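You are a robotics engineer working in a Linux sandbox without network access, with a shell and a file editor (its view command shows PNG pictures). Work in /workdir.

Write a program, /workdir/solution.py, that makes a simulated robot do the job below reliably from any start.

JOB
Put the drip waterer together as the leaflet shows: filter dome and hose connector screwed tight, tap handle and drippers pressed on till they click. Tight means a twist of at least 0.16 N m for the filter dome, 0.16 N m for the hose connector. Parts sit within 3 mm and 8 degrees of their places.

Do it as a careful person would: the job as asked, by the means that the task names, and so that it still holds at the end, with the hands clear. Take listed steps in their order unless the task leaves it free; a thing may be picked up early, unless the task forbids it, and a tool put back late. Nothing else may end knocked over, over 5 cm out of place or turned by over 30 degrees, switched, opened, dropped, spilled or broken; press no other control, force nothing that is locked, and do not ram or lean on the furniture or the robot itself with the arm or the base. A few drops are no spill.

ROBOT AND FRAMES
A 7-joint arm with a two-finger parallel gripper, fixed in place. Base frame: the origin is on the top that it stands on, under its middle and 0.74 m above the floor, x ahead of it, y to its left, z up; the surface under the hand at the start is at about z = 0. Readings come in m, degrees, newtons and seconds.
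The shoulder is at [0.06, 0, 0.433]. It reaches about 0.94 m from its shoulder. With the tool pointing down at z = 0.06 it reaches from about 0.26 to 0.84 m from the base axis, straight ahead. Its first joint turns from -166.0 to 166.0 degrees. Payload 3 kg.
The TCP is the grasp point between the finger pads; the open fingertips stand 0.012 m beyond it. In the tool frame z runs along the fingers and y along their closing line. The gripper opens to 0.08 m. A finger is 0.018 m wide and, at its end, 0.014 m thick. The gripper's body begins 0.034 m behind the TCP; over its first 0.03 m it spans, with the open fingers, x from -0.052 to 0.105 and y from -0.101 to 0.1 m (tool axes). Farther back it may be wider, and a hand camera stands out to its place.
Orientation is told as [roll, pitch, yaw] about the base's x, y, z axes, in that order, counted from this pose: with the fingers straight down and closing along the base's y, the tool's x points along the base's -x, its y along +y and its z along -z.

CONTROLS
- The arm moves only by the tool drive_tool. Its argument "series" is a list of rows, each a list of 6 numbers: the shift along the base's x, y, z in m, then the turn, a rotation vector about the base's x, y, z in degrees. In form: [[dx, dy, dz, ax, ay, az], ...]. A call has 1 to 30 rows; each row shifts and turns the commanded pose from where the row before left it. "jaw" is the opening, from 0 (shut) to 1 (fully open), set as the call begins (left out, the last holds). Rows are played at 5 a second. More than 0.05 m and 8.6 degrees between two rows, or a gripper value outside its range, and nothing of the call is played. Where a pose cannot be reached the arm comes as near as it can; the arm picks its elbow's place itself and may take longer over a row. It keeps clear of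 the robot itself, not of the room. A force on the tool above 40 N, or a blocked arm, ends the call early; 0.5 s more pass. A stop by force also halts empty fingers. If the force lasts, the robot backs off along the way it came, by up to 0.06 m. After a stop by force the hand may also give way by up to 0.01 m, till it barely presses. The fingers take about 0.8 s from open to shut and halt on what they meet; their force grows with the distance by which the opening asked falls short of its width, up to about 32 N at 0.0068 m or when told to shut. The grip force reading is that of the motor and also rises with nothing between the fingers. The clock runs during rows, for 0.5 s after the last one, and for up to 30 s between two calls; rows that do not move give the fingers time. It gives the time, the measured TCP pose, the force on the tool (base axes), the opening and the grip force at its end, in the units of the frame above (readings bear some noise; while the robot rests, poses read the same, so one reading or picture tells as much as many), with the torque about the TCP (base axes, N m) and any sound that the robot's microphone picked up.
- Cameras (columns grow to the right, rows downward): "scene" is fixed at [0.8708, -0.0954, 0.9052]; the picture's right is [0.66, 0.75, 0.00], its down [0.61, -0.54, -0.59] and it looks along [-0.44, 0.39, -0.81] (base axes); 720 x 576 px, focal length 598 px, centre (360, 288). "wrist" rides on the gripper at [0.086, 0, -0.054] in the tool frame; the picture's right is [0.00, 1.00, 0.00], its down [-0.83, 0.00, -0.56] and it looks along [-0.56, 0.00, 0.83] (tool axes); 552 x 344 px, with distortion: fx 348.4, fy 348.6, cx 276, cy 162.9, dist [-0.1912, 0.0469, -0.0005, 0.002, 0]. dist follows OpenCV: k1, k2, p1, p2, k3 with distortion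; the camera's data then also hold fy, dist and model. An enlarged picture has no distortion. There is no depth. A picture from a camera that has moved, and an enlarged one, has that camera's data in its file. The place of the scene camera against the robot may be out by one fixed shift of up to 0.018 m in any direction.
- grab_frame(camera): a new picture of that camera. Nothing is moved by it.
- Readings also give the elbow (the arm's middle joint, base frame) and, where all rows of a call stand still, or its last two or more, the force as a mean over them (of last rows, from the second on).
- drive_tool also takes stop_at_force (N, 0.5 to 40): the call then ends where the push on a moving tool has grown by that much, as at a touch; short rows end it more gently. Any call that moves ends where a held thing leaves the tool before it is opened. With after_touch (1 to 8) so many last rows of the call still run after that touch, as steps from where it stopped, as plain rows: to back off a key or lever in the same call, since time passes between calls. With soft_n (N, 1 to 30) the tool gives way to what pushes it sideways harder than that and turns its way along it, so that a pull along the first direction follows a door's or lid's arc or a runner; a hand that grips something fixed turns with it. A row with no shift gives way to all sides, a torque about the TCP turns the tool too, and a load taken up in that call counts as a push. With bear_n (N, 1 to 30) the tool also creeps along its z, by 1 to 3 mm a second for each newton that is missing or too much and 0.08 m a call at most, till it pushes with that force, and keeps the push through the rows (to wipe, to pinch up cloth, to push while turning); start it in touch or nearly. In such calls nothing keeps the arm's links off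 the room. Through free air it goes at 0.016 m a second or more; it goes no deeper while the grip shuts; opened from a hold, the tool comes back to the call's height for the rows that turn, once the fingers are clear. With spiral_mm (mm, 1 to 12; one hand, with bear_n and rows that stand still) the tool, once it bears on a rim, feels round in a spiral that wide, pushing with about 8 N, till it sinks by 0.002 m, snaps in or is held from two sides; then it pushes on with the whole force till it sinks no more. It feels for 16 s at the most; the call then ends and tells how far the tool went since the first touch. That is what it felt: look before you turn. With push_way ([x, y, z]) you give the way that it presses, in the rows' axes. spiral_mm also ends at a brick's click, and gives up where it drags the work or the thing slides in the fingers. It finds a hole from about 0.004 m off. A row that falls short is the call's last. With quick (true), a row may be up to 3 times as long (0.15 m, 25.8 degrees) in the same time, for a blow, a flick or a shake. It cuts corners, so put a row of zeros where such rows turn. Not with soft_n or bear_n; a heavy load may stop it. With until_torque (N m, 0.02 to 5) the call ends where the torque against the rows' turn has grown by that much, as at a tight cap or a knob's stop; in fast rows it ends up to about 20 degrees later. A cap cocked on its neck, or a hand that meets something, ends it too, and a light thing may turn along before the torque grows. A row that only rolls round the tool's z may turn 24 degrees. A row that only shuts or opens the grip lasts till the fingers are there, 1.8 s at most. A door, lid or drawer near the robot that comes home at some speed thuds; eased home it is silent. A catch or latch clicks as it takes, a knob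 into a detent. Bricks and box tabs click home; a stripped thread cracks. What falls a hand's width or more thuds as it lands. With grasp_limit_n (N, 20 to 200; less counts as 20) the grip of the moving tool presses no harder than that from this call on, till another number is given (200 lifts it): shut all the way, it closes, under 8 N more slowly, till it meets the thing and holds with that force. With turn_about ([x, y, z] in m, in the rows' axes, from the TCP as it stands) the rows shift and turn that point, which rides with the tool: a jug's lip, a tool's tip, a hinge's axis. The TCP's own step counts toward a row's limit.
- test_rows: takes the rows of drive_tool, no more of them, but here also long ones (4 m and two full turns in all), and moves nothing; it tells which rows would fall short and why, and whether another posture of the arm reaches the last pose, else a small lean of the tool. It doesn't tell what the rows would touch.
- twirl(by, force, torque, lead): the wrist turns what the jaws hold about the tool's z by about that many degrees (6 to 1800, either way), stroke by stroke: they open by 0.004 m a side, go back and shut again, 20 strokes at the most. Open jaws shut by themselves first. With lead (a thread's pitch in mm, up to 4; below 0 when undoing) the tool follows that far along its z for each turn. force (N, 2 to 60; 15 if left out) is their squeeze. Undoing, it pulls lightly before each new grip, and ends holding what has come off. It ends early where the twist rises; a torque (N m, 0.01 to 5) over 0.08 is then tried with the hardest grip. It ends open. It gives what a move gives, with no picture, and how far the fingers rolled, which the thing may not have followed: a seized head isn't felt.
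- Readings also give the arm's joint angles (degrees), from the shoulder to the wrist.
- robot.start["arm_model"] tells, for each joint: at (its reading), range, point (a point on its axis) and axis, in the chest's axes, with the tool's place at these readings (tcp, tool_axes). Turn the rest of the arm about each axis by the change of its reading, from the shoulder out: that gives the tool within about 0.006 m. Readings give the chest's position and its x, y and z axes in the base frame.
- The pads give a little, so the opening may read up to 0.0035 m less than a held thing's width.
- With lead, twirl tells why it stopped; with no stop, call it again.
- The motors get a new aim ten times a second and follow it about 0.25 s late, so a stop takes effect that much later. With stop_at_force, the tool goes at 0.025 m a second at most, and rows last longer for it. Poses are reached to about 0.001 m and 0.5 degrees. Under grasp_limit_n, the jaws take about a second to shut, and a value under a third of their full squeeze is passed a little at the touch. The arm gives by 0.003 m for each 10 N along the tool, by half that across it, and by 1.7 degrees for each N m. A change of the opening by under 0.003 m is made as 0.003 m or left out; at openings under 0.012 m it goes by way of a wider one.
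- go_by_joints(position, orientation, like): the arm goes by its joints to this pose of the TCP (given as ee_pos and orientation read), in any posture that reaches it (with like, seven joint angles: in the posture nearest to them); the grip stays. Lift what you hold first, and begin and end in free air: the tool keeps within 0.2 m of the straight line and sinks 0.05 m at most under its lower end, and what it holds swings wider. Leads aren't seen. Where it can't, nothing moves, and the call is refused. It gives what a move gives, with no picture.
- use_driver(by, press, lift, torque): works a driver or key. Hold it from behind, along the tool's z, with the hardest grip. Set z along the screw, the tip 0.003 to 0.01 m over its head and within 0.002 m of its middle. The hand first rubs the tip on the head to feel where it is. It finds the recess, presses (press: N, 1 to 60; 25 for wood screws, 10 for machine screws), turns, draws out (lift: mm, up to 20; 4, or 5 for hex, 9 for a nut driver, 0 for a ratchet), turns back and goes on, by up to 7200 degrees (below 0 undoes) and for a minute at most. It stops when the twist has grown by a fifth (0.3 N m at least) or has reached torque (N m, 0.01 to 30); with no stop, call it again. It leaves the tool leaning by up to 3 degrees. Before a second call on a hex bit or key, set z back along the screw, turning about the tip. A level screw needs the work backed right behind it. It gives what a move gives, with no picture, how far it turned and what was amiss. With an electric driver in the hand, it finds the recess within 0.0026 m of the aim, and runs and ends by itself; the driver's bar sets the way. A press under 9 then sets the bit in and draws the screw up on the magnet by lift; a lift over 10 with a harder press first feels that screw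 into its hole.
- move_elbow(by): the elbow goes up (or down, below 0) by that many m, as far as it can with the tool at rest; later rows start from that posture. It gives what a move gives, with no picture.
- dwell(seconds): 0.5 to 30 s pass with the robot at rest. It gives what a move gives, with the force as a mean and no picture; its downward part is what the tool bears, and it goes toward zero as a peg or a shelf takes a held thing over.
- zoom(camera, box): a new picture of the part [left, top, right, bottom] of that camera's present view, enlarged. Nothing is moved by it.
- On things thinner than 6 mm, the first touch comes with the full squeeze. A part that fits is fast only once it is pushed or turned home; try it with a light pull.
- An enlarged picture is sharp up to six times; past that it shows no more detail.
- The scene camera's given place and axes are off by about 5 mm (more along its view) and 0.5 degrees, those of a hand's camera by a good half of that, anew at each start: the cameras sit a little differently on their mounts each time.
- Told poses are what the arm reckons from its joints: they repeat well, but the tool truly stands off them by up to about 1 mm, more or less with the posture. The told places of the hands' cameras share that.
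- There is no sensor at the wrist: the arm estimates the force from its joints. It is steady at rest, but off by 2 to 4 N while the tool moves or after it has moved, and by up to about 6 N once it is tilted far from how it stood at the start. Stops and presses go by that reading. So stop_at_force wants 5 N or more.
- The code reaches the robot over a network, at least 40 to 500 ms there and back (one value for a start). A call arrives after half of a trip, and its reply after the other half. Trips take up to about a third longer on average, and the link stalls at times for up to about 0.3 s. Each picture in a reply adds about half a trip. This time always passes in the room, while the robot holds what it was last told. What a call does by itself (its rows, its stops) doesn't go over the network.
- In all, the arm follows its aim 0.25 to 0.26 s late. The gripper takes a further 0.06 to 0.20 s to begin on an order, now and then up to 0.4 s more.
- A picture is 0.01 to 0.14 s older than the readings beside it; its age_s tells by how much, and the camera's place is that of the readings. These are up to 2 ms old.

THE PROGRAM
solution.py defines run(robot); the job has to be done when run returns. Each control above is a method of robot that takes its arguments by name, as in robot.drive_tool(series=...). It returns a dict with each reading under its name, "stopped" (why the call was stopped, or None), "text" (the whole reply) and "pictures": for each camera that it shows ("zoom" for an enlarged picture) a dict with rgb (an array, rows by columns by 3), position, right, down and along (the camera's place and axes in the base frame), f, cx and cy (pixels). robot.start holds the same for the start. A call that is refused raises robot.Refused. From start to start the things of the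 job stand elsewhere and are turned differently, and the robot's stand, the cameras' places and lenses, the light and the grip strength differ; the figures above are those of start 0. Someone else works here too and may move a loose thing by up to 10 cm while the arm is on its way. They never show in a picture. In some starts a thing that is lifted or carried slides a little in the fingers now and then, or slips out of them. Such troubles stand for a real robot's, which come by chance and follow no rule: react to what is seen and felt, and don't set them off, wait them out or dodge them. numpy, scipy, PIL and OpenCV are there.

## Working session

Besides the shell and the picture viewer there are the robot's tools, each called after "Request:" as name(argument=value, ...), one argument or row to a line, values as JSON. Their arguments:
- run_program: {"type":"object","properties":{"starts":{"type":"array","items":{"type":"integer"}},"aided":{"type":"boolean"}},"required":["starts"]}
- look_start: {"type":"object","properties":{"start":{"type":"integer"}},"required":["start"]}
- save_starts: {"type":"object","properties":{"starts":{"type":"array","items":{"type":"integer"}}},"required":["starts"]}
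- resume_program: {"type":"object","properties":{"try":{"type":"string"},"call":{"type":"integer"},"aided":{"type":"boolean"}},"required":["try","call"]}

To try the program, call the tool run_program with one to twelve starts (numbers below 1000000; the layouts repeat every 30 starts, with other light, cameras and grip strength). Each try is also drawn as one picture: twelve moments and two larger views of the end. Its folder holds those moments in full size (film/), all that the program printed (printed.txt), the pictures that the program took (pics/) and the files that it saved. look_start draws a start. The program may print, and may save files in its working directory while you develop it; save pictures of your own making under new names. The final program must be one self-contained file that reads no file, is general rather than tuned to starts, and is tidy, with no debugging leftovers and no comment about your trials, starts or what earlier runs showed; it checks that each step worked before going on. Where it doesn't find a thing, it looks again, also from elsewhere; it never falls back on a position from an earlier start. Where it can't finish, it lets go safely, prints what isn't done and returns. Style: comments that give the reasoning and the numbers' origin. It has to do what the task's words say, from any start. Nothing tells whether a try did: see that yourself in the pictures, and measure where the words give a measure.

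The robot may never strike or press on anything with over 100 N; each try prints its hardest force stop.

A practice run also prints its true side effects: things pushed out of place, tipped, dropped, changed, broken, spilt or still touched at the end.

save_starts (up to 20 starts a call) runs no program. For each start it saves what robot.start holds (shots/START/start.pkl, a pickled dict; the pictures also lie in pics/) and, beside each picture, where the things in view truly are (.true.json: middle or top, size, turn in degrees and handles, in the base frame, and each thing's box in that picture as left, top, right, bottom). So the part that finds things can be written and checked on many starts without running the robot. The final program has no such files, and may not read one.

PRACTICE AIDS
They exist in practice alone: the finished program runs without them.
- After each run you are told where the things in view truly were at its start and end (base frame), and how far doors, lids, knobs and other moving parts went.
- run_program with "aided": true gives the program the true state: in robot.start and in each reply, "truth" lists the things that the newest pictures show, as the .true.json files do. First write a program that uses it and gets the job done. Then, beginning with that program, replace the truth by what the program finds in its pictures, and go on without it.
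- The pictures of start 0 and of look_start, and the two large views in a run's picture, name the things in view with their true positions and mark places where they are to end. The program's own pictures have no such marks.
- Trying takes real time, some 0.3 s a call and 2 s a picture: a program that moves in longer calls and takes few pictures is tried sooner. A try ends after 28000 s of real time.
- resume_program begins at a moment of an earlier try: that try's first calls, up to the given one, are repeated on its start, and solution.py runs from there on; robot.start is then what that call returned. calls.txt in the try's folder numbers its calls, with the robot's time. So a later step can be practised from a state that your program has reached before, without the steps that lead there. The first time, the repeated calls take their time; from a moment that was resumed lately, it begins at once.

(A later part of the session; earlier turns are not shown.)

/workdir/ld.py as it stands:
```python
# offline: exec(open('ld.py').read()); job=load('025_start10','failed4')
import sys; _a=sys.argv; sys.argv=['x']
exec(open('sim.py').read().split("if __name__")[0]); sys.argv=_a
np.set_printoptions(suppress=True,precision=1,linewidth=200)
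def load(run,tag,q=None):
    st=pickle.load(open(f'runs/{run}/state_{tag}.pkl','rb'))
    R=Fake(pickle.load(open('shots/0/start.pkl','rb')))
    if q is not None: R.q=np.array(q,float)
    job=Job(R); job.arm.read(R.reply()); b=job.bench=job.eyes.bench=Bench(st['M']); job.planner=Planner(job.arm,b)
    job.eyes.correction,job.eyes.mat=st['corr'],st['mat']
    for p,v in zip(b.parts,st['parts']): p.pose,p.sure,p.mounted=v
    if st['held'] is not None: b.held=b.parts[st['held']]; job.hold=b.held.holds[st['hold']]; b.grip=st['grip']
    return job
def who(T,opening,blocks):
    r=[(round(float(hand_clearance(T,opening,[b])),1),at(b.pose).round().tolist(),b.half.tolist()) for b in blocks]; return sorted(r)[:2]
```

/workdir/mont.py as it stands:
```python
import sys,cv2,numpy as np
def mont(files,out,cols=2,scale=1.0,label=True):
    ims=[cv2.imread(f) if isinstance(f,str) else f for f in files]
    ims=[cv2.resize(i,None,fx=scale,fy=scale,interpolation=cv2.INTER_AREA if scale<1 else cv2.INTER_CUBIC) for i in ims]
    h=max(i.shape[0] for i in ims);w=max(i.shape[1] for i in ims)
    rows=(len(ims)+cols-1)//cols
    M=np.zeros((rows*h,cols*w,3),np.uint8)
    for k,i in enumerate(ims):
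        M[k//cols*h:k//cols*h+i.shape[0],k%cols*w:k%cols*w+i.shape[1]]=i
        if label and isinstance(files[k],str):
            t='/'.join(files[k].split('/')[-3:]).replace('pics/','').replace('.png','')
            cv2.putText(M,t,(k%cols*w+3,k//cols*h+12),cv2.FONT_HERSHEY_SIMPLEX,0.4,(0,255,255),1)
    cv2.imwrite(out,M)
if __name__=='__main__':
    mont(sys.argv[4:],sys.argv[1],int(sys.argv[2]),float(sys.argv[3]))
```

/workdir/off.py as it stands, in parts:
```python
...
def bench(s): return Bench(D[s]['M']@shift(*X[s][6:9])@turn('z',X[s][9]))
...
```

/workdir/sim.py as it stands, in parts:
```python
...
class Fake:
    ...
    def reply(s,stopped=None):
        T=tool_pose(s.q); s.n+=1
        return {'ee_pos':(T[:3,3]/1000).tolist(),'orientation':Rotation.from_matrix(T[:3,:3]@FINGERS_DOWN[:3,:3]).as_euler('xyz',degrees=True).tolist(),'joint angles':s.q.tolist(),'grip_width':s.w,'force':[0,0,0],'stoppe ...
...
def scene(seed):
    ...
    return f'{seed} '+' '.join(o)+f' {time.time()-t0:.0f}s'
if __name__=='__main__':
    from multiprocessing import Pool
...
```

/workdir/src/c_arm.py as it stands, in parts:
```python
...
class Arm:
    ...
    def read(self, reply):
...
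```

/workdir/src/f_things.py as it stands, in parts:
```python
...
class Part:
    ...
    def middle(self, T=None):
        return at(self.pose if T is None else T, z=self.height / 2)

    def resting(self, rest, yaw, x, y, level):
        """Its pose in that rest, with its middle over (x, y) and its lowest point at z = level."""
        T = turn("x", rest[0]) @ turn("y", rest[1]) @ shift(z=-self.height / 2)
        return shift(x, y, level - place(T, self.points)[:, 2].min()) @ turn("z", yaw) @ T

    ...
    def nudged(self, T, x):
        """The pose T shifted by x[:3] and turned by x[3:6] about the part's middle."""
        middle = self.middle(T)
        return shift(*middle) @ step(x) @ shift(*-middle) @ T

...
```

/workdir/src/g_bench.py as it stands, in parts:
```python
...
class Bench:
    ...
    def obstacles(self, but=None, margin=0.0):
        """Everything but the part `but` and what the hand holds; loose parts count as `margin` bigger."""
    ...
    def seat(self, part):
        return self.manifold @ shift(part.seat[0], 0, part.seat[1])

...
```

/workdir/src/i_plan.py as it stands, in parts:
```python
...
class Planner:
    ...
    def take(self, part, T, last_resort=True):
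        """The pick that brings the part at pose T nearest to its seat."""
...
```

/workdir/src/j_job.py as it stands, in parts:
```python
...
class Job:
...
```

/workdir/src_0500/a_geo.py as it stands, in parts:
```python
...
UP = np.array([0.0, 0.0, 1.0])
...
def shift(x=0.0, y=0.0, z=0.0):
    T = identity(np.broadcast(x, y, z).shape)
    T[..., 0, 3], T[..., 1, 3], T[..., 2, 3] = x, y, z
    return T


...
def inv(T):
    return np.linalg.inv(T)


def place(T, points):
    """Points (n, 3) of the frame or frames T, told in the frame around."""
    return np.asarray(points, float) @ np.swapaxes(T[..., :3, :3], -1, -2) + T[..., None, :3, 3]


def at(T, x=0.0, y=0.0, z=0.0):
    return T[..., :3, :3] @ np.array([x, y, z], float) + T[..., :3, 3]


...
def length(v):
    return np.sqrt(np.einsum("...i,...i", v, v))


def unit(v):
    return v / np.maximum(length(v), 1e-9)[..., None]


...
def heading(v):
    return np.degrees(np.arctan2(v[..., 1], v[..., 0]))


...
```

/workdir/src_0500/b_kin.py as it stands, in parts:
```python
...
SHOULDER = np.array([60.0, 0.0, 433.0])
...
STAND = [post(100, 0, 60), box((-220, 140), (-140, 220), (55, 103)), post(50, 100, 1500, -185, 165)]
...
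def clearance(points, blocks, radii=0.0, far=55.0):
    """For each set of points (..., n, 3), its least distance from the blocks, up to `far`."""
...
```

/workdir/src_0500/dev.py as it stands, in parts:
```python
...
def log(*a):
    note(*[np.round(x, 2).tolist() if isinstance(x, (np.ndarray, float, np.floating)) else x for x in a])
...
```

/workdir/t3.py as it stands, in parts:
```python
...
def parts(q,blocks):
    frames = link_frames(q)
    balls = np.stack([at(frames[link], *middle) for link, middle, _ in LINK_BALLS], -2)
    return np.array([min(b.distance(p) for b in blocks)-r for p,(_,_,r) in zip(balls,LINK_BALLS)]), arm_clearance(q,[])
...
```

Request:
run_program(
  starts=[30,33,34,39,40,41],
)

```text
start 30: the program ran to its end; ended at 1477 s after 1055 calls; force stops 0; side effects: none; picture: runs/026_start30/film.png
truly, at the start (base frame, m): sealing ring middle [0.19, 0.37, 0.021], turned 0.0 degrees; filter cartridge middle [0.138, 0.43, 0.032], turned 65.0 degrees; filter dome middle [0.079, 0.389, 0.038], turned -7.0 degrees; hose connector middle [0.255, 0.229, 0.021], turned 42.0 degrees; tap handle middle [0.69, 0.203, 0.016], turned 43.0 degrees; red dripper middle [0.72, 0.319, 0.018], turned 126.0 degrees; black dripper middle [0.703, 0.414, 0.018], turned 0.0 degrees; green dripper middle [0.823, 0.364, 0.018], turned -11.0 degrees; white dripper middle [0.787, 0.412, 0.018], turned -9.0 degrees
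truly, at the end (base frame, m): sealing ring middle [0.421, 0.31, 0.056], turned 90.0 degrees; filter dome middle [0.421, 0.31, 0.088], turned -20.0 degrees; hose connector middle [0.296, 0.309, 0.072], turned -142.0 degrees; tap handle middle [0.353, 0.309, 0.07], turned -180.0 degrees; red dripper middle [0.487, 0.31, 0.067], turned -119.0 degrees; black dripper middle [0.522, 0.31, 0.067], turned -132.0 degrees; green dripper middle [0.557, 0.31, 0.067], turned -56.0 degrees; white dripper middle [0.592, 0.31, 0.067], turned -136.0 degrees; drip manifold middle [0.441, 0.31, 0.039], turned 0.0 degrees; watering board middle [0.441, 0.315, 0.009], turned 0.0 degrees; waterer leaflet middle [0.44, 0.585, 0.134], turned 0.0 degrees
the arm was stopped on its way: the held thing left the tool; the commanded pose is now the measured one; trying again
The drip waterer is put together.

start 33: the program ran to its end; ended at 1395 s after 1091 calls; force stops 0; side effects: none; picture: runs/026_start33/film.png
truly, at the start (base frame, m): sealing ring middle [0.37, 0.11, 0.021], turned -90.0 degrees; filter cartridge middle [0.449, 0.024, 0.032], turned 19.0 degrees; filter dome middle [0.285, 0.217, 0.038], turned -170.0 degrees; hose connector middle [0.188, 0.084, 0.021], turned 163.0 degrees; tap handle middle [0.199, -0.295, 0.016], turned -114.0 degrees; red dripper middle [0.448, -0.381, 0.018], turned -35.0 degrees; black dripper middle [0.408, -0.498, 0.018], turned 103.0 degrees; green dripper middle [0.277, -0.535, 0.018], turned 144.0 degrees; white dripper middle [0.396, -0.379, 0.018], turned 58.0 degrees; drip manifold middle [0.31, -0.14, 0.039], turned -90.0 degrees
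truly, at the end (base frame, m): sealing ring middle [0.31, -0.12, 0.056], turned -164.0 degrees; filter dome middle [0.309, -0.12, 0.088], turned -174.0 degrees; hose connector middle [0.309, 0.005, 0.072], turned 154.0 degrees; tap handle middle [0.309, -0.052, 0.07], turned 90.0 degrees; red dripper middle [0.309, -0.186, 0.067], turned -35.0 degrees; black dripper middle [0.309, -0.221, 0.067], turned -74.0 degrees; green dripper middle [0.309, -0.256, 0.067], turned 51.0 degrees; white dripper middle [0.309, -0.291, 0.067], turned -28.0 degrees; drip manifold middle [0.309, -0.14, 0.039], turned -90.0 degrees; watering board middle [0.315, -0.14, 0.009], turned -90.0 degrees; waterer leaflet middle [0.586, -0.14, 0.134], turned -90.0 degrees
the arm was stopped on its way: the held thing left the tool; the commanded pose is now the measured one; trying again
the arm was stopped on its way: the held thing left the tool; the commanded pose is now the measured one; trying again
the arm was stopped on its way: the held thing left the tool; the commanded pose is now the measured one; trying again
the arm was stopped on its way: the held thing left the tool; the commanded pose is now the measured one; trying again
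The drip waterer is put together.

start 34: the program ran to its end; ended at 1556 s after 1081 calls; force stops 0; side effects: none; picture: runs/026_start34/film.png
truly, at the start (base frame, m): sealing ring middle [0.19, 0.37, 0.021], turned 0.0 degrees; filter cartridge middle [0.079, 0.368, 0.032], turned 16.0 degrees; filter dome middle [0.12, 0.29, 0.038], turned 0.0 degrees; hose connector middle [0.497, 0.158, 0.021], turned 17.0 degrees; tap handle middle [0.583, 0.129, 0.01], turned 130.0 degrees; red dripper middle [0.808, 0.396, 0.018], turned 47.0 degrees; black dripper middle [0.676, 0.39, 0.018], turned 63.0 degrees; green dripper middle [0.675, 0.45, 0.018], turned -23.0 degrees; white dripper middle [0.667, 0.294, 0.018], turned 29.0 degrees; drip manifold middle [0.44, 0.31, 0.039], turned 0.0 degrees; watering board middle [0.44, 0.315, 0.009], turned 0.0 degrees
truly, at the end (base frame, m): sealing ring middle [0.42, 0.311, 0.056], turned 90.0 degrees; filter dome middle [0.421, 0.311, 0.088], turned -173.0 degrees; hose connector middle [0.296, 0.311, 0.072], turned -89.0 degrees; tap handle middle [0.353, 0.311, 0.07], turned 180.0 degrees; red dripper middle [0.487, 0.311, 0.067], turned 171.0 degrees; black dripper middle [0.522, 0.311, 0.067], turned -56.0 degrees; green dripper middle [0.557, 0.31, 0.067], turned -100.0 degrees; white dripper middle [0.592, 0.31, 0.067], turned 83.0 degrees; drip manifold middle [0.441, 0.311, 0.039], turned 0.0 degrees; watering board middle [0.441, 0.315, 0.009], turned 0.0 degrees; waterer leaflet middle [0.44, 0.585, 0.134], turned 0.0 degrees
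the filter dome does not go on; trying again
the spot for the hose connector is no longer free; trying again
the arm was stopped on its way: the held thing left the tool; the commanded pose is now the measured one; trying again
The drip waterer is put together.

start 39: the program ran to its end; ended at 592 s after 566 calls; force stops 0; side effects: none; picture: runs/026_start39/film.png
truly, at the start (base frame, m): sealing ring middle [0.09, 0.37, 0.021], turned 0.0 degrees; filter cartridge middle [0.112, 0.308, 0.032], turned -25.0 degrees; filter dome middle [0.015, 0.4, 0.038], turned 174.0 degrees; hose connector middle [0.41, 0.195, 0.021], turned -113.0 degrees; tap handle middle [0.472, 0.146, 0.015], turned -95.0 degrees; red dripper middle [0.652, 0.283, 0.018], turned -108.0 degrees; black dripper middle [0.615, 0.442, 0.018], turned -159.0 degrees; green dripper middle [0.39, 0.455, 0.018], turned 98.0 degrees; white dripper middle [0.709, 0.384, 0.018], turned 98.0 degrees; drip manifold middle [0.34, 0.31, 0.039], turned 0.0 degrees
truly, at the end (base frame, m): sealing ring middle [0.321, 0.31, 0.057], turned -89.0 degrees; filter cartridge middle [0.322, 0.321, 0.081], turned 168.0 degrees; filter dome middle [0.015, 0.4, 0.038], turned 174.0 degrees; hose connector middle [0.412, 0.194, 0.021], turned -87.0 degrees; tap handle middle [0.472, 0.146, 0.015], turned -96.0 degrees; red dripper middle [0.649, 0.284, 0.018], turned 153.0 degrees; black dripper middle [0.617, 0.438, 0.018], turned -66.0 degrees; green dripper middle [0.386, 0.454, 0.018], turned -166.0 degrees; white dripper middle [0.706, 0.383, 0.018], turned -166.0 degrees
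truly, parts that move: right window sash turns from 0 (shut) to 80 (open) degrees: 0 at the start, 0 to 0 on the way, 0 at the end
the filter cartridge does not sit right; trying again
the filter cartridge is nowhere to be seen; trying again
the filter cartridge is nowhere to be seen; trying again
the filter cartridge is nowhere to be seen; trying again
the filter cartridge is nowhere to be seen; trying again
Stopped: the filter cartridge could not be fitted. Not fitted: filter cartridge, filter dome, hose connector, tap handle, red dripper, black dripper, green dripper, white dripper

start 40: the program ran to its end; ended at 1227 s after 835 calls; force stops 0; side effects: none; picture: runs/026_start40/film.png
truly, at the start (base frame, m): sealing ring middle [0.255, 0.269, 0.021], turned -45.0 degrees; filter cartridge middle [0.18, 0.243, 0.032], turned -130.0 degrees; filter dome middle [0.15, 0.325, 0.038], turned 142.0 degrees; hose connector middle [0.19, -0.052, 0.013], turned 47.0 degrees; tap handle middle [0.31, -0.132, 0.008], turned 120.0 degrees; red dripper middle [0.675, -0.221, 0.018], turned 141.0 degrees; black dripper middle [0.629, -0.144, 0.018], turned -93.0 degrees; green dripper middle [0.647, -0.254, 0.018], turned -42.0 degrees; white dripper middle [0.678, -0.162, 0.018], turned 163.0 degrees; waterer leaflet middle [0.584, 0.244, 0.134], turned -45.0 degrees; drip manifold middle [0.389, 0.049, 0.039], turned -45.0 degrees; watering board middle [0.392, 0.053, 0.009], turned -45.0 degrees
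truly, at the end (base frame, m): sealing ring middle [0.375, 0.064, 0.056], turned -134.0 degrees; filter dome middle [0.374, 0.065, 0.088], turned 108.0 degrees; hose connector middle [0.286, 0.153, 0.072], turned -39.0 degrees; tap handle middle [0.326, 0.113, 0.07], turned -45.0 degrees; red dripper middle [0.421, 0.018, 0.067], turned -19.0 degrees; black dripper middle [0.446, -0.007, 0.067], turned 68.0 degrees; green dripper middle [0.47, -0.032, 0.067], turned 89.0 degrees; white dripper middle [0.495, -0.056, 0.067], turned 120.0 degrees; drip manifold middle [0.388, 0.051, 0.039], turned -45.0 degrees; watering board middle [0.392, 0.054, 0.009], turned -45.0 degrees; waterer leaflet middle [0.584, 0.244, 0.134], turned -45.0 degrees
The drip waterer is put together.

start 41: the program ran to its end; ended at 1144 s after 894 calls; force stops 0; side effects: none; picture: runs/026_start41/film.png
truly, at the start (base frame, m): sealing ring middle [0.37, 0.61, 0.021], turned -90.0 degrees; filter cartridge middle [0.418, 0.668, 0.032], turned -175.0 degrees; filter dome middle [0.373, 0.729, 0.038], turned 54.0 degrees; hose connector middle [0.146, 0.47, 0.016], turned 64.0 degrees; tap handle middle [0.205, 0.311, 0.016], turned 113.0 degrees; red dripper middle [0.41, 0.078, 0.018], turned -18.0 degrees; black dripper middle [0.413, 0.133, 0.018], turned -86.0 degrees; green dripper middle [0.463, 0.172, 0.018], turned 176.0 degrees; white dripper middle [0.392, -0.002, 0.018], turned 71.0 degrees; waterer leaflet middle [0.586, 0.36, 0.134], turned -90.0 degrees; drip manifold middle [0.31, 0.36, 0.039], turned -90.0 degrees; watering board middle [0.315, 0.36, 0.009], turned -90.0 degrees
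truly, at the end (base frame, m): sealing ring middle [0.31, 0.38, 0.056], turned -180.0 degrees; filter dome middle [0.31, 0.38, 0.088], turned 9.0 degrees; hose connector middle [0.31, 0.505, 0.072], turned 113.0 degrees; tap handle middle [0.31, 0.448, 0.07], turned 90.0 degrees; red dripper middle [0.31, 0.314, 0.067], turned -4.0 degrees; black dripper middle [0.31, 0.279, 0.067], turned 90.0 degrees; green dripper middle [0.505, 0.136, 0.01], turned -142.0 degrees; white dripper middle [0.389, 0.0, 0.018], turned 167.0 degrees; waterer leaflet middle [0.586, 0.36, 0.134], turned -90.0 degrees; drip manifold middle [0.31, 0.36, 0.039], turned -90.0 degrees; watering board middle [0.315, 0.36, 0.009], turned -90.0 degrees
the arm was stopped on its way: the held thing left the tool; the commanded pose is now the measured one; trying again
the green dripper can't be reached; trying again
the green dripper can't be reached; trying again
the green dripper can't be reached; trying again
the green dripper can't be reached; trying again
the green dripper can't be reached; trying again
the green dripper can't be reached; trying again
the green dripper can't be reached; trying again
the green dripper can't be reached; trying again
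the green dripper can't be reached; trying again
the green dripper can't be reached; trying again
the green dripper can't be reached; trying again
Stopped: the green dripper could not be fitted. Not fitted: green dripper, white dripper
```

```bash
cd /workdir; grep -n "hover1" runs/026_start39/log.txt | head -2; awk '/located filter cartridge/{p=1} p{print} /TROUBLE/{if(p) exit}' runs/026_start39/log.txt | grep -v "go_by\|dwell" | cut -c1-230
```

```text
113:STATE hover1 clock 120.5
located filter cartridge [111.64, 307.35, 31.9] tilt 0.24 heading -1.04
take filter cartridge x None 0.24 0.86
   . 95.2 drive [0.0, 0.0, 0.0, 0.0, 0.0, 0.0] {'jaw': 0.475} [101.8, 325.8, 134.9] [-0.1, 0.0, -60.0] F [1.1, 0.2, -0.7] T [0.07, 0.07, 0.11] w 37.9 0.0  
recheck [0.92, 0.96, 0.81] [-0.07, -0.03, 0.15, 0.04, 0.11, -0.07]
   . 99.6 drive [-0.3, -0.0, -32.1, -0.1, -0.1, -0.2]  [111.9, 307.2, 55.6] [0.0, -0.1, -81.3] F [0.1, 0.7, 2.0] T [-0.1, 0.07, 0.21] w 37.9 0.0  
   . 102.0 drive [-0.2, 0.1, -7.5, 0.1, 0.4, -0.2] {'stop_at_force': 7} [111.6, 307.3, 48.6] [-0.5, 0.1, -81.8] F [-0.5, 0.6, 0.9] T [-0.07, -0.14, 0.11] w 37.9 0.1  
pick error [0.03, -0.12, -0.54, 0.16, 0.0, 0.35]
   . 102.9 drive [0.0, 0.0, 0.0, 0.0, 0.0, 0.0] {'jaw': 0.0, 'grasp_limit_n': 200} [111.6, 307.3, 48.5] [-0.5, 0.1, -81.8] F [-0.4, 0.6, 0.9] T [-0.06, -0.14, 0.1] w 23.5 30.2  
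   . 104.0 drive [0.0, 0.0, 20.0, 0.0, 0.0, 0.0]  [111.7, 307.5, 68.5] [-0.5, 0.1, -81.8] F [0.2, -0.1, -0.6] T [0.05, -0.07, 0.07] w 23.5 30.1  
in hand filter cartridge 0.85 [-0.08, 0.26, -0.38, 0.0, 0.0, 0.0]
in hand filter cartridge 0.68 [-0.76, -0.9, 3.74, 0.0, 6.98, -0.0]
seat [0.18, -0.02, 0.02] 0.96 75
in hand filter cartridge 0.74 [-1.03, -0.11, 1.76, 0.0, -0.0, -0.0]
seat [-0.05, 0.06, 0.02] 0.97 77
in hand filter cartridge 0.73 [-0.23, 0.15, -0.25, -0.0, -0.0, -0.0]
seat [-0.03, 0.14, 0.04] 0.96 79
STATE hover1 clock 120.5
   . 122.2 drive [0.1, -0.1, -10.6, -0.1, 0.1, -0.0] {'stop_at_force': 10} [318.7, 302.2, 119.1] [-0.1, -7.1, 90.1] F [-0.7, 0.3, 0.5] T [-0.07, -0.06, 0.07] w 23.5 30.0  
   . 125.2 drive [0.3, 0.1, -19.3, -0.1, 0.1, -0.0] {'stop_at_force': 5} [319.6, 302.4, 110.3] [0.1, -6.6, 90.1] F [-0.2, 0.0, -0.2] T [-0.06, -0.03, 0.1] w 23.5 29.9 stopped in row 12: the force on the tool changed by as much as 
touch 10.52
   . 127.3 drive [0.0, 0.0, 0.0, 0.0, 0.0, 0.0] {'bear_n': 6, 'push_way': [0, 0, -1]} [319.5, 302.7, 110.2] [0.1, -6.5, 90.1] F [-1.7, -0.8, 8.4] T [-0.12, -0.02, 0.14] w 23.5 30.3  
bear 10.42
   . 129.4 drive [0.0, 0.0, 0.0, 0.0, 0.0, 0.0] {'bear_n': 11, 'push_way': [0, 0, -1]} [319.6, 302.7, 110.2] [0.0, -6.7, 90.1] F [-1.5, 0.2, 10.8] T [-0.09, -0.02, 0.14] w 23.5 30.1  
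push 11 10.42 
   . 131.6 drive [0.0, 0.0, 0.0, 0.0, 0.0, 0.0] {'bear_n': 16, 'push_way': [0, 0, -1]} [319.7, 302.8, 110.2] [0.0, -6.6, 90.1] F [-0.3, -0.8, 11.8] T [-0.13, -0.08, 0.17] w 23.5 30.0  
push 16 10.42 
   . 133.1 drive [0.0, 0.0, 0.0, 0.0, 0.0, 0.0] {'jaw': 0.3875} [319.6, 302.8, 110.1] [0.1, -6.6, 90.1] F [-0.6, -0.3, 0.0] T [-0.02, -0.05, 0.03] w 31.5 0.0  
   . 134.2 drive [0.0, 0.0, 23.9, 0.0, 0.0, 0.0]  [318.8, 301.6, 128.6] [0.1, -6.6, 90.1] F [-0.1, 0.8, -0.2] T [-0.08, -0.12, 0.01] w 31.5 0.0  
   . 135.3 drive [0.8, 8.3, 3.4, -6.6, -0.1, -0.0]  [319.7, 310.7, 132.4] [0.0, -0.2, 90.1] F [-0.5, 0.1, -0.4] T [0.02, -0.09, 0.08] w 31.5 0.1  
   . 136.5 drive [0.0, 0.0, 0.0, 0.0, 0.0, 0.0] {'jaw': 0.0} [319.7, 310.7, 132.4] [0.0, -0.2, 90.1] F [-0.5, 0.1, -0.4] T [0.02, -0.1, 0.08] w 0.0 23.2  
   . 140.8 drive [-0.1, -0.8, -17.4, -0.2, 0.0, -0.0] {'stop_at_force': 5} [319.8, 310.2, 114.6] [0.0, -0.3, 90.1] F [0.7, -0.8, 1.5] T [-0.05, 0.1, 0.19] w 0.0 23.3  
   . 143.0 drive [0.0, 0.0, 0.0, 0.0, 0.0, 0.0] {'bear_n': 15, 'push_way': [0, 0, -1]} [320.5, 311.0, 104.3] [0.1, 0.0, 90.1] F [0.6, -1.2, 7.1] T [0.02, -0.05, 0.08] w 0.0 23.0  
press 15 -10.66 [0.6, -1.2, 7.1] 
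   . 145.1 drive [0.0, 0.0, 0.0, 0.0, 0.0, 0.0] {'bear_n': 2, 'push_way': [0, 0, -1]} [320.5, 310.2, 104.2] [0.1, 0.1, 90.1] F [-0.5, -0.8, 3.4] T [-0.03, -0.08, 0.08] w 0.0 23.5  
   . 146.4 drive [0.0, 0.0, 35.6, 0.0, 0.0, 0.0]  [319.6, 310.1, 139.2] [0.1, 0.1, 90.1] F [-0.2, 0.0, -0.2] T [-0.07, -0.03, -0.06] w 0.0 23.3  
seated? filter cartridge [-0.0, 0.12, -3.09, -1.09, -0.73, -0.06] 0.14 76
seated? filter cartridge [-0.37, 0.1, 6.96, -0.15, -1.55, 0.78] 0.19 76
seated? filter cartridge [-0.2, 0.29, 11.59, -2.29, -0.15, 0.91] 0.42 53
   . 150.3 drive [0.0, 0.0, 0.0, 0.0, 0.0, 0.0] {'jaw': 1.0} [320.1, 305.4, 184.0] [0.1, 9.1, 100.2] F [0.1, -0.6, -1.1] T [-0.02, 0.06, 0.03] w 79.9 0.1  
seated? filter cartridge [0.12, 0.07, 0.64, -0.4, 1.05, 0.08] 0.16 82
seated? filter cartridge [0.02, 0.1, 3.57, -0.7, 0.09, 0.3] 0.15 83
seated? filter cartridge [0.04, 0.31, 5.87, -1.91, 0.33, -1.16] 0.14 84
   . 152.2 drive [0.0, 0.0, 0.0, 0.0, 0.0, 0.0] {'jaw': 1.0} [318.4, 305.9, 183.7] [0.0, 9.1, 80.2] F [0.4, 0.0, -0.3] T [0.04, 0.09, 0.1] w 79.9 0.1  
seated? filter cartridge [0.02, 0.18, -8.76, -1.01, 0.04, 0.3] 0.16 76
seated? filter cartridge [0.17, 0.16, 4.32, -1.1, 1.8, 0.52] 0.14 82
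seated? filter cartridge [0.19, 0.15, 6.98, -0.87, 1.07, -0.53] 0.1 83
TROUBLE the filter cartridge does not sit right
```

```bash
cd /workdir && cat dm.py; ls runs/026_start39 | grep -i cartr | grep jpg | tr '\n' ' '
```

```text
import glob,sys
from mont import mont
# python dm.py run [pattern|!pattern] [from] [to] -> v/a.png
f=sorted(glob.glob(f'runs/{sys.argv[1]}/dbg*.jpg')); pat=sys.argv[2] if len(sys.argv)>2 else ''
n=lambda x:int(x.split('dbg_')[1][:3])
f=[x for x in f if ((pat[1:] not in x) if pat[:1]=='!' else any(p in x for p in pat.split('|')))]
if len(sys.argv)>3: f=[x for x in f if int(sys.argv[3])<=n(x)<=int(sys.argv[4])]
print(len(f)); mont(f,'v/a.png',4 if len(f)>6 else 3 if len(f)>4 else 2,0.6 if len(f)>6 else 0.8,False)
dbg_007_refine_filter_cartridge.jpg dbg_008_refine_filter_cartridge.jpg dbg_009_refine_filter_cartridge.jpg dbg_010_refine_filter_cartridge.jpg dbg_011_refine_filter_cartridge.jpg dbg_012_refine_filter_cartridge.jpg dbg_013_held_filter_cartridge.jpg dbg_014_held_filter_cartridge.jpg dbg_015_held_filter_cartridge.jpg dbg_017_held_filter_cartridge.jpg dbg_019_held_filter_cartridge.jpg dbg_021_seated_filter_cartridge.jpg dbg_022_seated_filter_cartridge.jpg dbg_023_seated_filter_cartridge.jpg dbg_024_seated_filter_cartridge.jpg dbg_025_seated_filter_cartridge.jpg dbg_026_seated_filter_cartridge.jpg dbg_027_seated_filter_cartridge.jpg dbg_028_seated_filter_cartridge.jpg dbg_029_seated_filter_cartridge.jpg dbg_030_seated_filter_cartridge.jpg dbg_031_seated_filter_cartridge.jpg dbg_032_seated_filter_cartridge.jpg dbg_033_seated_filter_cartridge.jpg dbg_034_seated_filter_cartridge.jpg dbg_035_seated_filter_cartridge.jpg dbg_036_seated_filter_cartridge.jpg dbg_037_seated_filter_cartridge.jpg dbg_038_seated_filter_cartridge.jpg dbg_041_refine_filter_cartridge.jpg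 dbg_042_refine_filter_cartridge.jpg dbg_043_refine_filter_cartridge.jpg dbg_044_refine_filter_cartridge.jpg dbg_045_refine_filter_cartridge.jpg dbg_046_refine_filter_cartridge.jpg dbg_047_refine_filter_cartridge.jpg dbg_049_refine_filter_cartridge.jpg dbg_050_refine_filter_cartridge.jpg dbg_051_refine_filter_cartridge.jpg dbg_052_refine_filter_cartridge.jpg dbg_053_refine_filter_cartridge.jpg dbg_054_refine_filter_cartridge.jpg dbg_056_refine_filter_cartridge.jpg dbg_057_refine_filter_cartridge.jpg dbg_058_refine_filter_cartridge.jpg dbg_059_refine_filter_cartridge.jpg dbg_060_refine_filter_cartridge.jpg dbg_062_refine_filter_cartridge.jpg dbg_063_refine_filter_cartridge.jpg dbg_064_refine_filter_cartridge.jpg dbg_065_refine_filter_cartridge.jpg dbg_066_refine_filter_cartridge.jpg dbg_067_refine_filter_cartridge.jpg dbg_069_refine_filter_cartridge.jpg dbg_070_refine_filter_cartridge.jpg dbg_071_refine_filter_cartridge.jpg dbg_072_refine_filter_cartridge.jpg dbg_073_refine_filter_cartridge.jpg dbg_075_refine_filter_cartridge.jpg dbg_076_refine_filter_cartridge.jpg dbg_077_refine_filter_cartridge.jpg dbg_078_refine_filter_cartridge.jpg dbg_079_refine_filter_cartridge.jpg dbg_080_refine_filter_cartridge.jpg dbg_082_refine_filter_cartridge.jpg dbg_083_refine_filter_cartridge.jpg dbg_084_refine_filter_cartridge.jpg dbg_085_refine_filter_cartridge.jpg dbg_086_refine_filter_cartridge.jpg 
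```

```bash
cd /workdir && python - <<'E'
from mont import mont
import glob
d='runs/026_start39/'
f=[glob.glob(d+'dbg_%03d*.jpg'%k)[0] for k in (13,15,17,19,23,26,29,48,55)]
mont(f,'v/a.png',3,0.9,False)
E
```

```text
(no output)
```

View /workdir/v/a.png

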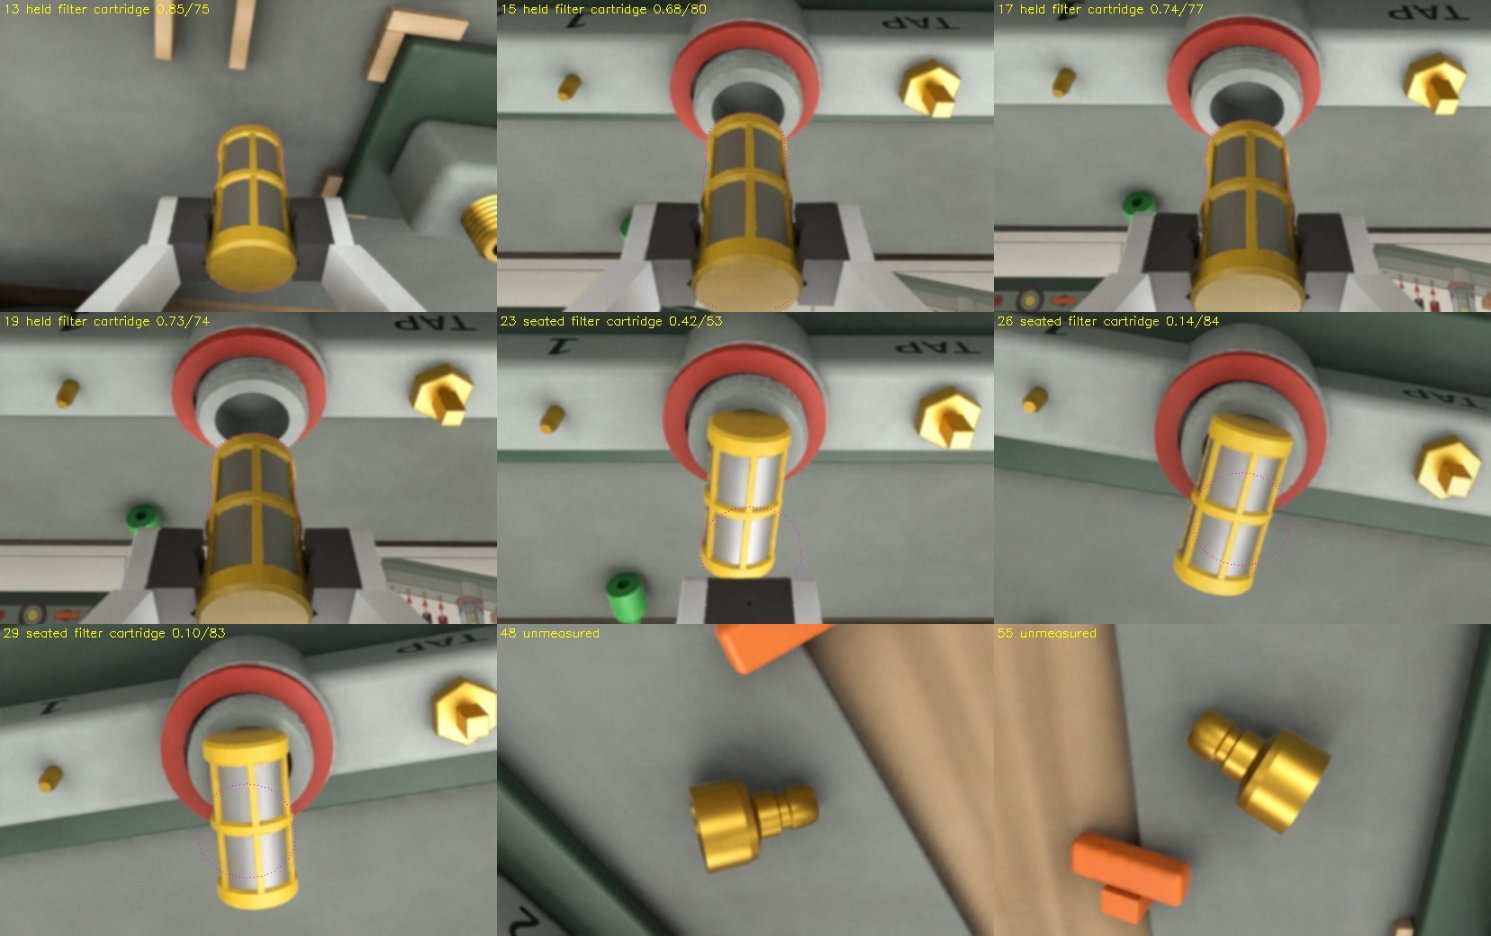

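```bash
cd /workdir && python - <<'E'
import re,glob,numpy as np
for f in sorted(glob.glob('runs/02[1256]_start*/log.txt')):
    rest=None; seq=[]
    for l in open(f):
        if l.startswith('take'): rest='None' in l; seq=[]; name=' '.join(l.split()[1:3])
        m=re.match(r'in hand (.*?) ([\d.]+) \[(.*)\]',l)
        if m:
            x=[float(v) for v in m[3].split(',')]
            if np.linalg.norm(x[:3])>2 or np.linalg.norm(x[3:])>3: seq.append((float(m[2]),np.round(x,1).tolist()))
            else: seq.append('.')
        if l.startswith('touch') and any(s!='.' for s in seq): print(f[5:17],name,*seq,l.strip())
E
```

```text
021_start0/l filter dome (0.95, [-0.1, -0.4, -2.0, 0.2, -0.0, -0.3]) . touch 8.52
021_start0/l red dripper (0.94, [-0.5, 0.4, -0.2, 0.1, -3.2, 0.0]) . touch 1.69
021_start0/l white dripper (0.65, [-0.3, -0.6, 0.2, -0.2, -3.5, 0.1]) . touch 2.02
021_start2/l filter cartridge (0.85, [-1.5, -1.0, 0.8, 0.8, -0.4, 0.2]) . touch 10.64
021_start2/l filter dome (0.97, [0.3, -0.2, -3.0, -0.1, 0.7, 0.6]) . touch 8.33
021_start2/l green dripper (0.81, [-0.2, -0.3, -0.5, -0.9, -2.9, -0.1]) . touch 1.36
021_start2/l white dripper (0.67, [0.2, -0.7, -0.7, -0.2, -3.2, -0.0]) . touch 6.46
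021_start3/l filter cartridge . (0.77, [-2.6, -1.2, 2.0, 1.1, -2.2, 0.1]) (0.83, [2.1, 1.2, -2.1, -1.3, 2.7, 0.2]) . touch 7.9
021_start3/l filter dome (0.97, [0.9, -0.0, -2.0, -0.5, 1.4, 0.3]) . touch 8.36
021_start3/l red dripper (0.88, [-0.1, 0.4, -0.7, -0.6, -3.6, 0.0]) . touch 1.35
021_start4/l filter cartridge (0.61, [-4.7, 0.3, 3.8, -0.3, -4.6, -0.0]) (0.82, [2.6, -0.3, -1.9, 0.6, 3.7, -0.0]) . touch 9.6
021_start4/l filter dome (0.77, [-0.2, 0.2, 21.2, 0.4, 2.7, 0.0]) (0.84, [2.6, 0.0, -2.2, -0.4, 1.7, 0.5]) . touch 8.68
021_start5/l white dripper . (0.71, [-0.8, 0.3, -0.5, -1.1, -8.2, -0.2]) . touch 4.65
021_start6/l filter dome (0.92, [0.5, 0.5, -2.0, -0.2, -0.9, -0.0]) . touch 8.69
021_start6/l tap handle (1.0, [-1.1, 0.8, 3.5, -0.0, -0.8, 0.2]) . touch 10.05
021_start6/l white dripper (0.8, [-0.4, 0.4, -0.6, 0.1, -10.0, -0.0]) . touch 3.34
022_start4/l black dripper (0.63, [-0.5, 0.1, -0.1, -0.2, -3.8, -0.0]) . touch 1.68
022_start4/l green dripper (0.92, [-0.0, 0.8, -1.7, -1.2, -4.6, 0.0]) . touch 1.57
022_start4/l white dripper . (0.85, [-0.3, -0.9, 1.9, 0.1, -0.2, -0.0]) . touch 10.26
022_start7/l red dripper . (0.98, [2.0, -0.7, -1.5, 0.2, -1.5, 0.2]) . touch 1.62
022_start8/l filter dome (0.88, [-0.8, -0.4, 1.9, 0.3, -0.7, 0.0]) . touch 8.75
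022_start8/l red dripper (0.91, [0.0, 0.3, -0.3, 0.3, -3.3, -0.2]) . touch 1.7
022_start9/l filter cartridge . (0.81, [-0.0, 1.3, 2.1, -0.6, 1.1, -0.3]) . touch 9.39
025_start11/ filter cartridge . (1.0, [-2.0, 0.1, 2.1, 0.0, 0.0, 0.0]) . touch 9.36
025_start30/ tap handle . (0.91, [-0.1, 0.0, 2.7, 0.0, 0.0, -0.0]) . touch 1.22
026_start30/ filter cartridge (1.0, [-1.9, 0.4, 1.1, 0.0, -0.0, -0.0]) . touch 9.13
026_start30/ tap handle . (0.95, [-0.4, 0.2, 3.0, -0.0, 0.0, 0.0]) . touch 1.26
026_start33/ tap handle . (0.98, [1.0, 0.0, 6.1, 0.0, -0.0, 0.0]) . touch 11.64
026_start33/ red dripper (0.89, [1.1, 0.8, -1.8, 0.0, -0.0, -0.0]) (0.9, [-2.0, 0.4, 1.3, -0.0, 0.0, 0.0]) . touch 0.76
026_start34/ filter cartridge . (0.8, [-1.2, -0.2, 2.6, 0.0, 0.0, 0.0]) . touch 9.22
026_start34/ tap handle . (0.98, [0.5, -0.0, 3.5, -0.0, -0.0, -0.0]) . touch 9.92
026_start39/ filter cartridge . (0.68, [-0.8, -0.9, 3.7, 0.0, 7.0, -0.0]) (0.74, [-1.0, -0.1, 1.8, 0.0, -0.0, -0.0]) . touch 10.52
026_start40/ filter cartridge . (0.97, [-1.7, -0.3, 1.9, 0.0, 0.0, -0.0]) . touch 9.8
026_start41/ filter cartridge . (0.95, [-1.9, -0.2, 2.4, -0.0, 0.0, 0.0]) . touch 10.45
```

```bash
cd /workdir && awk '/STATE done7/{p=1} p{print} /can.t be reached/{if(p) exit}' runs/026_start41/log.txt | grep -v "dwell\|guess" | cut -c1-170 | tail -32
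```

```text
pick error [-0.31, -0.98, 0.08, 0.03, -0.13, 0.0]
   . 1002.7 drive [0.0, 0.0, 0.0, 0.0, 0.0, 0.0] {'jaw': 0.0, 'grasp_limit_n': 200} [466.2, 175.2, 23.8] [-1.1, -15.1, -1.8] F [1.0, 0.5, 0.2] T [-0.19, 0.31, 0.07] w 17.
   . 1003.9 drive [0.0, 0.0, 20.0, 0.0, 0.0, 0.0]  [465.4, 175.5, 44.0] [-1.1, -15.1, -1.8] F [0.8, 2.1, 1.4] T [-0.38, 0.17, -0.15] w 17.8 37.6  
in hand green dripper 0.8 [0.4, 0.09, -0.5, -0.0, -0.0, 0.0]
   . 1008.1 go_by dq 3.2  [475.7, 147.2, 56.7] [4.4, -4.7, -17.7] F [2.4, 0.9, 0.8] T [-0.29, 0.41, -0.12] w 17.8 36.7  
   . 1009.0 go_by dq 0.4  [438.4, 173.6, 53.8] [5.5, -0.8, -7.6] F [1.4, 0.2, 0.0] T [-0.07, 0.17, 0.15] w 17.8 37.2  
   . 1010.0 go_by dq 2.6  [402.0, 194.1, 69.8] [7.4, 2.2, 3.1] F [1.6, 0.8, 0.3] T [-0.08, 0.13, -0.13] w 17.8 37.1  
   . 1011.0 go_by dq 4.4  [364.7, 208.2, 69.9] [8.7, 4.0, 14.6] F [1.4, 1.1, 1.0] T [0.0, 0.11, 0.12] w 17.8 37.2  
   . 1011.9 go_by dq 1.0  [328.8, 214.8, 90.9] [9.9, 5.7, 25.8] F [1.6, -0.5, 0.0] T [0.02, 0.17, 0.0] w 17.8 36.9  
   . 1012.9 go_by dq 0.6  [292.8, 212.7, 102.0] [10.6, 6.9, 37.5] F [1.3, -0.5, -0.6] T [0.19, 0.24, 0.12] w 17.8 37.0  
   . 1013.9 go_by dq 2.6  [258.3, 202.7, 79.1] [10.8, 8.5, 49.4] F [2.1, 0.1, 0.4] T [0.03, 0.31, 0.21] w 17.8 36.9  
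   . 1015.0 go_by dq 2.1  [291.8, 200.6, 99.3] [11.5, 7.2, 36.0] F [1.2, -1.1, 0.9] T [-0.07, 0.12, -0.03] w 17.8 36.9  
   . 1016.0 go_by dq 4.0  [326.3, 193.2, 96.6] [12.4, 6.3, 21.9] F [1.3, 1.4, 1.1] T [-0.3, 0.24, 0.05] w 17.8 36.8  
   . 1016.9 go_by dq 4.9  [344.5, 188.9, 83.4] [13.1, 6.1, 15.0] F [1.0, 0.8, 0.2] T [-0.2, 0.12, 0.08] w 17.8 36.8  
   . 1017.8 go_by dq 6.0  [361.1, 180.4, 69.9] [13.5, 6.1, 8.0] F [1.9, 0.3, 0.0] T [-0.09, 0.2, 0.1] w 17.8 37.1  
   . 1018.8 go_by dq 7.7  [395.5, 160.4, 64.9] [14.8, 5.8, -5.6] F [1.0, 1.5, 0.4] T [-0.33, 0.18, 0.01] w 17.8 37.5  
   . 1019.9 go_by dq 9.8  [426.8, 133.6, 53.1] [15.9, 6.6, -19.8] F [1.6, 0.8, 0.4] T [-0.16, 0.25, -0.02] w 17.8 36.9  
   . 1021.3 go_by dq 10.9  [442.3, 118.2, 60.8] [16.3, 7.2, -26.8] F [1.2, 1.8, -0.7] T [-0.3, 0.23, 0.0] w 0.0 28.6 the held thing left the tool; the commanded pose is n
TROUBLE the arm was stopped on its way: the held thing left the tool; the commanded pose is now the measured one
   . 1022.5 drive [0.0, 0.0, 0.0, 0.0, 0.0, 0.0] {'jaw': 0.3225} [442.3, 118.2, 60.8] [16.3, 7.2, -26.8] F [1.3, 1.6, -0.7] T [-0.27, 0.24, 0.0] w 26.0 0.0  
   . 1023.5 drive [0.0, 0.0, 0.0, 0.0, 0.0, 0.0] {'stop_at_force': 25} [442.3, 118.2, 60.8] [16.3, 7.2, -26.8] F [1.2, 1.6, -0.8] T [-0.28, 0.22, 0.0] w 26.0 0.1  
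   . 1025.2 go_by dq 0.4  [420.8, 105.4, 164.7] [3.4, 7.2, -10.8] F [0.6, 0.2, -0.1] T [0.06, 0.1, -0.11] w 26.0 0.0  
   . 1026.8 go_by dq 0.4  [358.8, 122.0, 286.0] [-0.1, 10.0, 0.2] F [1.0, -1.6, 0.5] T [0.23, 0.08, 0.04] w 26.0 0.1  
   . 1028.2 drive [0.0, 0.0, 0.0, 0.0, 0.0, 0.0] {'jaw': 1.0} [358.9, 122.0, 285.8] [-0.1, 10.1, 0.1] F [1.0, -1.7, 0.7] T [0.24, 0.08, 0.08] w 79.5 0.0  
   moved: green dripper [437.99, 121.74, 57.63] [509.87, 127.95, 9.69] 0.54
   . 1029.8 go_by dq 1.6  [437.8, 131.5, 214.2] [0.1, 5.5, -0.2] F [3.2, 0.0, 2.3] T [-0.2, 0.39, 0.08] w 79.5 0.0  
   . 1031.3 go_by dq 1.5  [490.1, 128.2, 112.2] [-0.2, 0.5, 0.1] F [1.8, 1.1, -0.1] T [-0.24, 0.25, 0.21] w 79.5 0.1  
   . 1032.1 drive [0.0, 0.0, 0.0, 0.0, 0.0, 0.0] {'jaw': 1.0} [490.0, 128.2, 112.3] [-0.2, 0.4, 0.1] F [1.8, 1.1, 0.1] T [-0.24, 0.27, 0.21] w 79.5 0.0  
   . 1034.6 go_by dq 1.3  [494.8, 116.8, 112.1] [0.1, 0.2, 60.3] F [0.3, 0.8, 1.3] T [-0.17, 0.14, 0.06] w 79.5 0.1  
   . 1035.4 drive [0.0, 0.0, 0.0, 0.0, 0.0, 0.0] {'jaw': 1.0} [494.8, 116.9, 112.0] [0.1, 0.2, 60.2] F [0.2, 0.9, 1.2] T [-0.18, 0.16, 0.1] w 79.5 0.1  
located green dripper [504.91, 136.59, 9.8] tilt 88.47 heading 129.06
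TROUBLE the green dripper can't be reached
```

```bash
cd /workdir && ls runs/026_start41/film | tail -3; python - <<'E'
from mont import mont
import glob
P=sorted(glob.glob('runs/026_start41/pics/*zoom.png'))
mont([P[-1],P[-2],P[-3],P[-4]],'v/a.png',2,1.0,False)
E
```

```text
09_802s.png
10_938s.png
11_1144s.png
```

View /workdir/v/a.png

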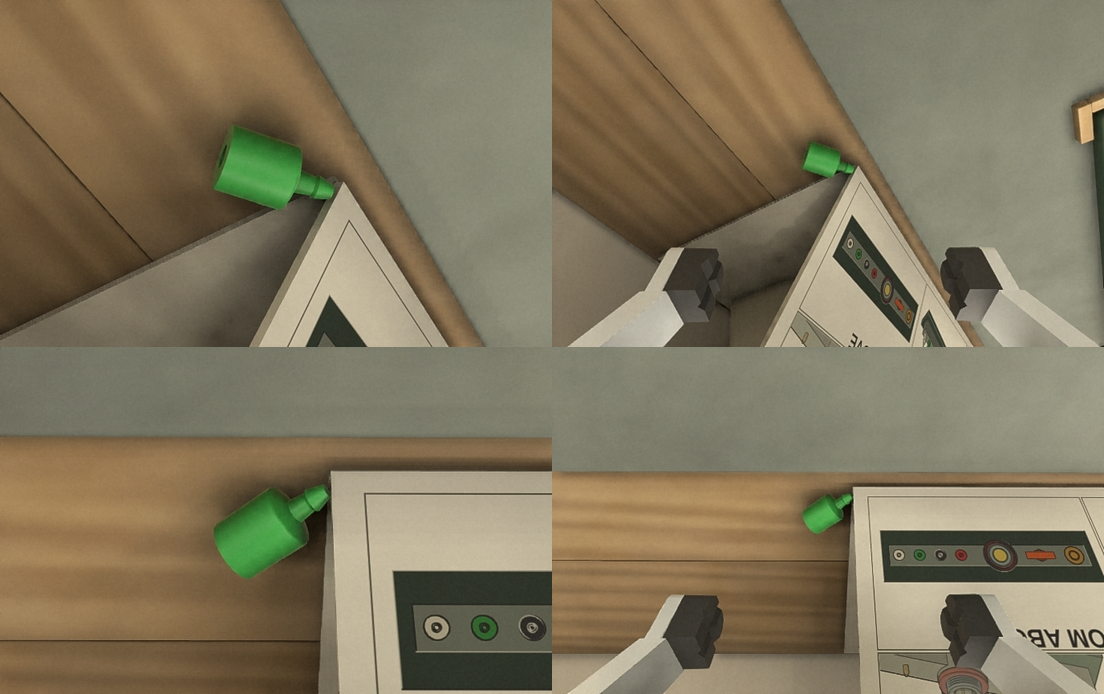

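```bash
cd /workdir && cat > mc.py <<'E'
# fallen parts: can they be taken?  python mc.py from to
exec(open('ld.py').read())
def fallen(seed):
    rng=np.random.default_rng(seed); B,st=scene(seed%11); M=B.manifold
    k=rng.choice([1,1,2,3,3,4,4,5,6,7,8,5,6,7,8]); p=B.parts[k]
    for q in B.parts[:k]: q.mounted=True; q.pose=B.seat(q)
    high=[b for b in B.obstacles(but=p) if at(b.pose,z=b.half[2])[2]>1]+STAND
    def rest(T):
        P=place(T,p.skin); L=place(inv(M),P); g=np.where((np.abs(L[:,0])<400)&(L[:,1]>-160)&(L[:,1]<170),8.,0)
        c=at(inv(M),*p.middle(T)); on=abs(c[0])<400 and -160<c[1]<170
        return shift(z=(8. if on else 0)-place(T,p.points)[:,2].min())@T
    def room(T):
        P=place(T,p.points if len(p.points)<250 else p.points[::2]); P=P[P[:,2]>P[:,2].min()+1.5]
        return clearance(P,high)
    while True:
        a=p.middle(); b=at(B.seat(p)); c=a+rng.uniform()**2*(b-a)+np.r_[rng.normal(0,25,2),0]
        yaw=rng.uniform(0,360); T=rest(p.resting(p.rests[1],yaw,c[0],c[1],8.))
        if room(T)>1: break
    d=unit(np.cross(T[:3,2],UP))*rng.choice([-1,1]); far=rng.exponential(90 if k in(1,5,6,7,8) else 25); hit=False
    for s in range(int(far)):
        N=rest(shift(*d)@T)
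        if room(N)<0.3:
            hit=True
            for tries in range(rng.choice([0,60])):   # swings round to lie along it
                N=rest(shift(*d*.7)@p.nudged(T,np.r_[rng.normal(0,.5,2),0,0,0,rng.normal(0,5)]))
                if room(N)>0.3: T=N
            break
        T=N
    p.pose=T
    R=Fake(st); job=Job(R); job.arm.read(R.reply()); job.bench=job.eyes.bench=B; job.planner=Planner(job.arm,B)
    return job,p,hit
def test(seed):
    job,p,hit=fallen(seed); t=time.time(); m=job.planner.take(p,p.pose); M=job.bench.manifold
    return m is not None,f'{seed} {p.name} hit={hit} at {at(inv(M),*p.middle()).round()} hd {heading((inv(M)@p.pose)[:2,2]):.0f} r{length(p.middle()[:2]-SHOULDER[:2]):.0f} base {p.middle()[:2].round()} {time.time()-t:.0f}s',hit
if __name__=='__main__':
    from multiprocessing import Pool
    seeds=range(int(sys.argv[1]),int(sys.argv[2])) if len(sys.argv)==3 else [int(x) for x in sys.argv[1].split(',')]
    R=Pool().map(test,seeds,1)
    for ok,l,_ in R:
        if not ok: print(l)
    print(sum(r[0] for r in R),'of',len(R),'hits',sum(r[2] for r in R))
E
time OMP_NUM_THREADS=1 timeout 570 python mc.py 0 200
```

```text
22 red dripper hit=True at [194.   5.  18.] hd 75 r654 base [634. 315.] 6s
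99 white dripper hit=False at [366. 157.  18.] hd 131 r880 base [806. 467.] 4s
102 tap handle hit=False at [ 73. -76.  16.] hd -2 r275 base [ 234. -213.] 4s
107 filter cartridge hit=True at [-400. -134.   20.] hd -30 r177 base [ 40. 176.] 10s
113 hose connector hit=False at [-168. -127.   21.] hd 165 r126 base [183.  28.] 8s
188 tap handle hit=True at [-157.  -67.   16.] hd -25 r340 base [396.  52.] 4s
194 of 200 hits 49
real	1m39.931s
user	3m1.650s
sys	0m14.030s
```

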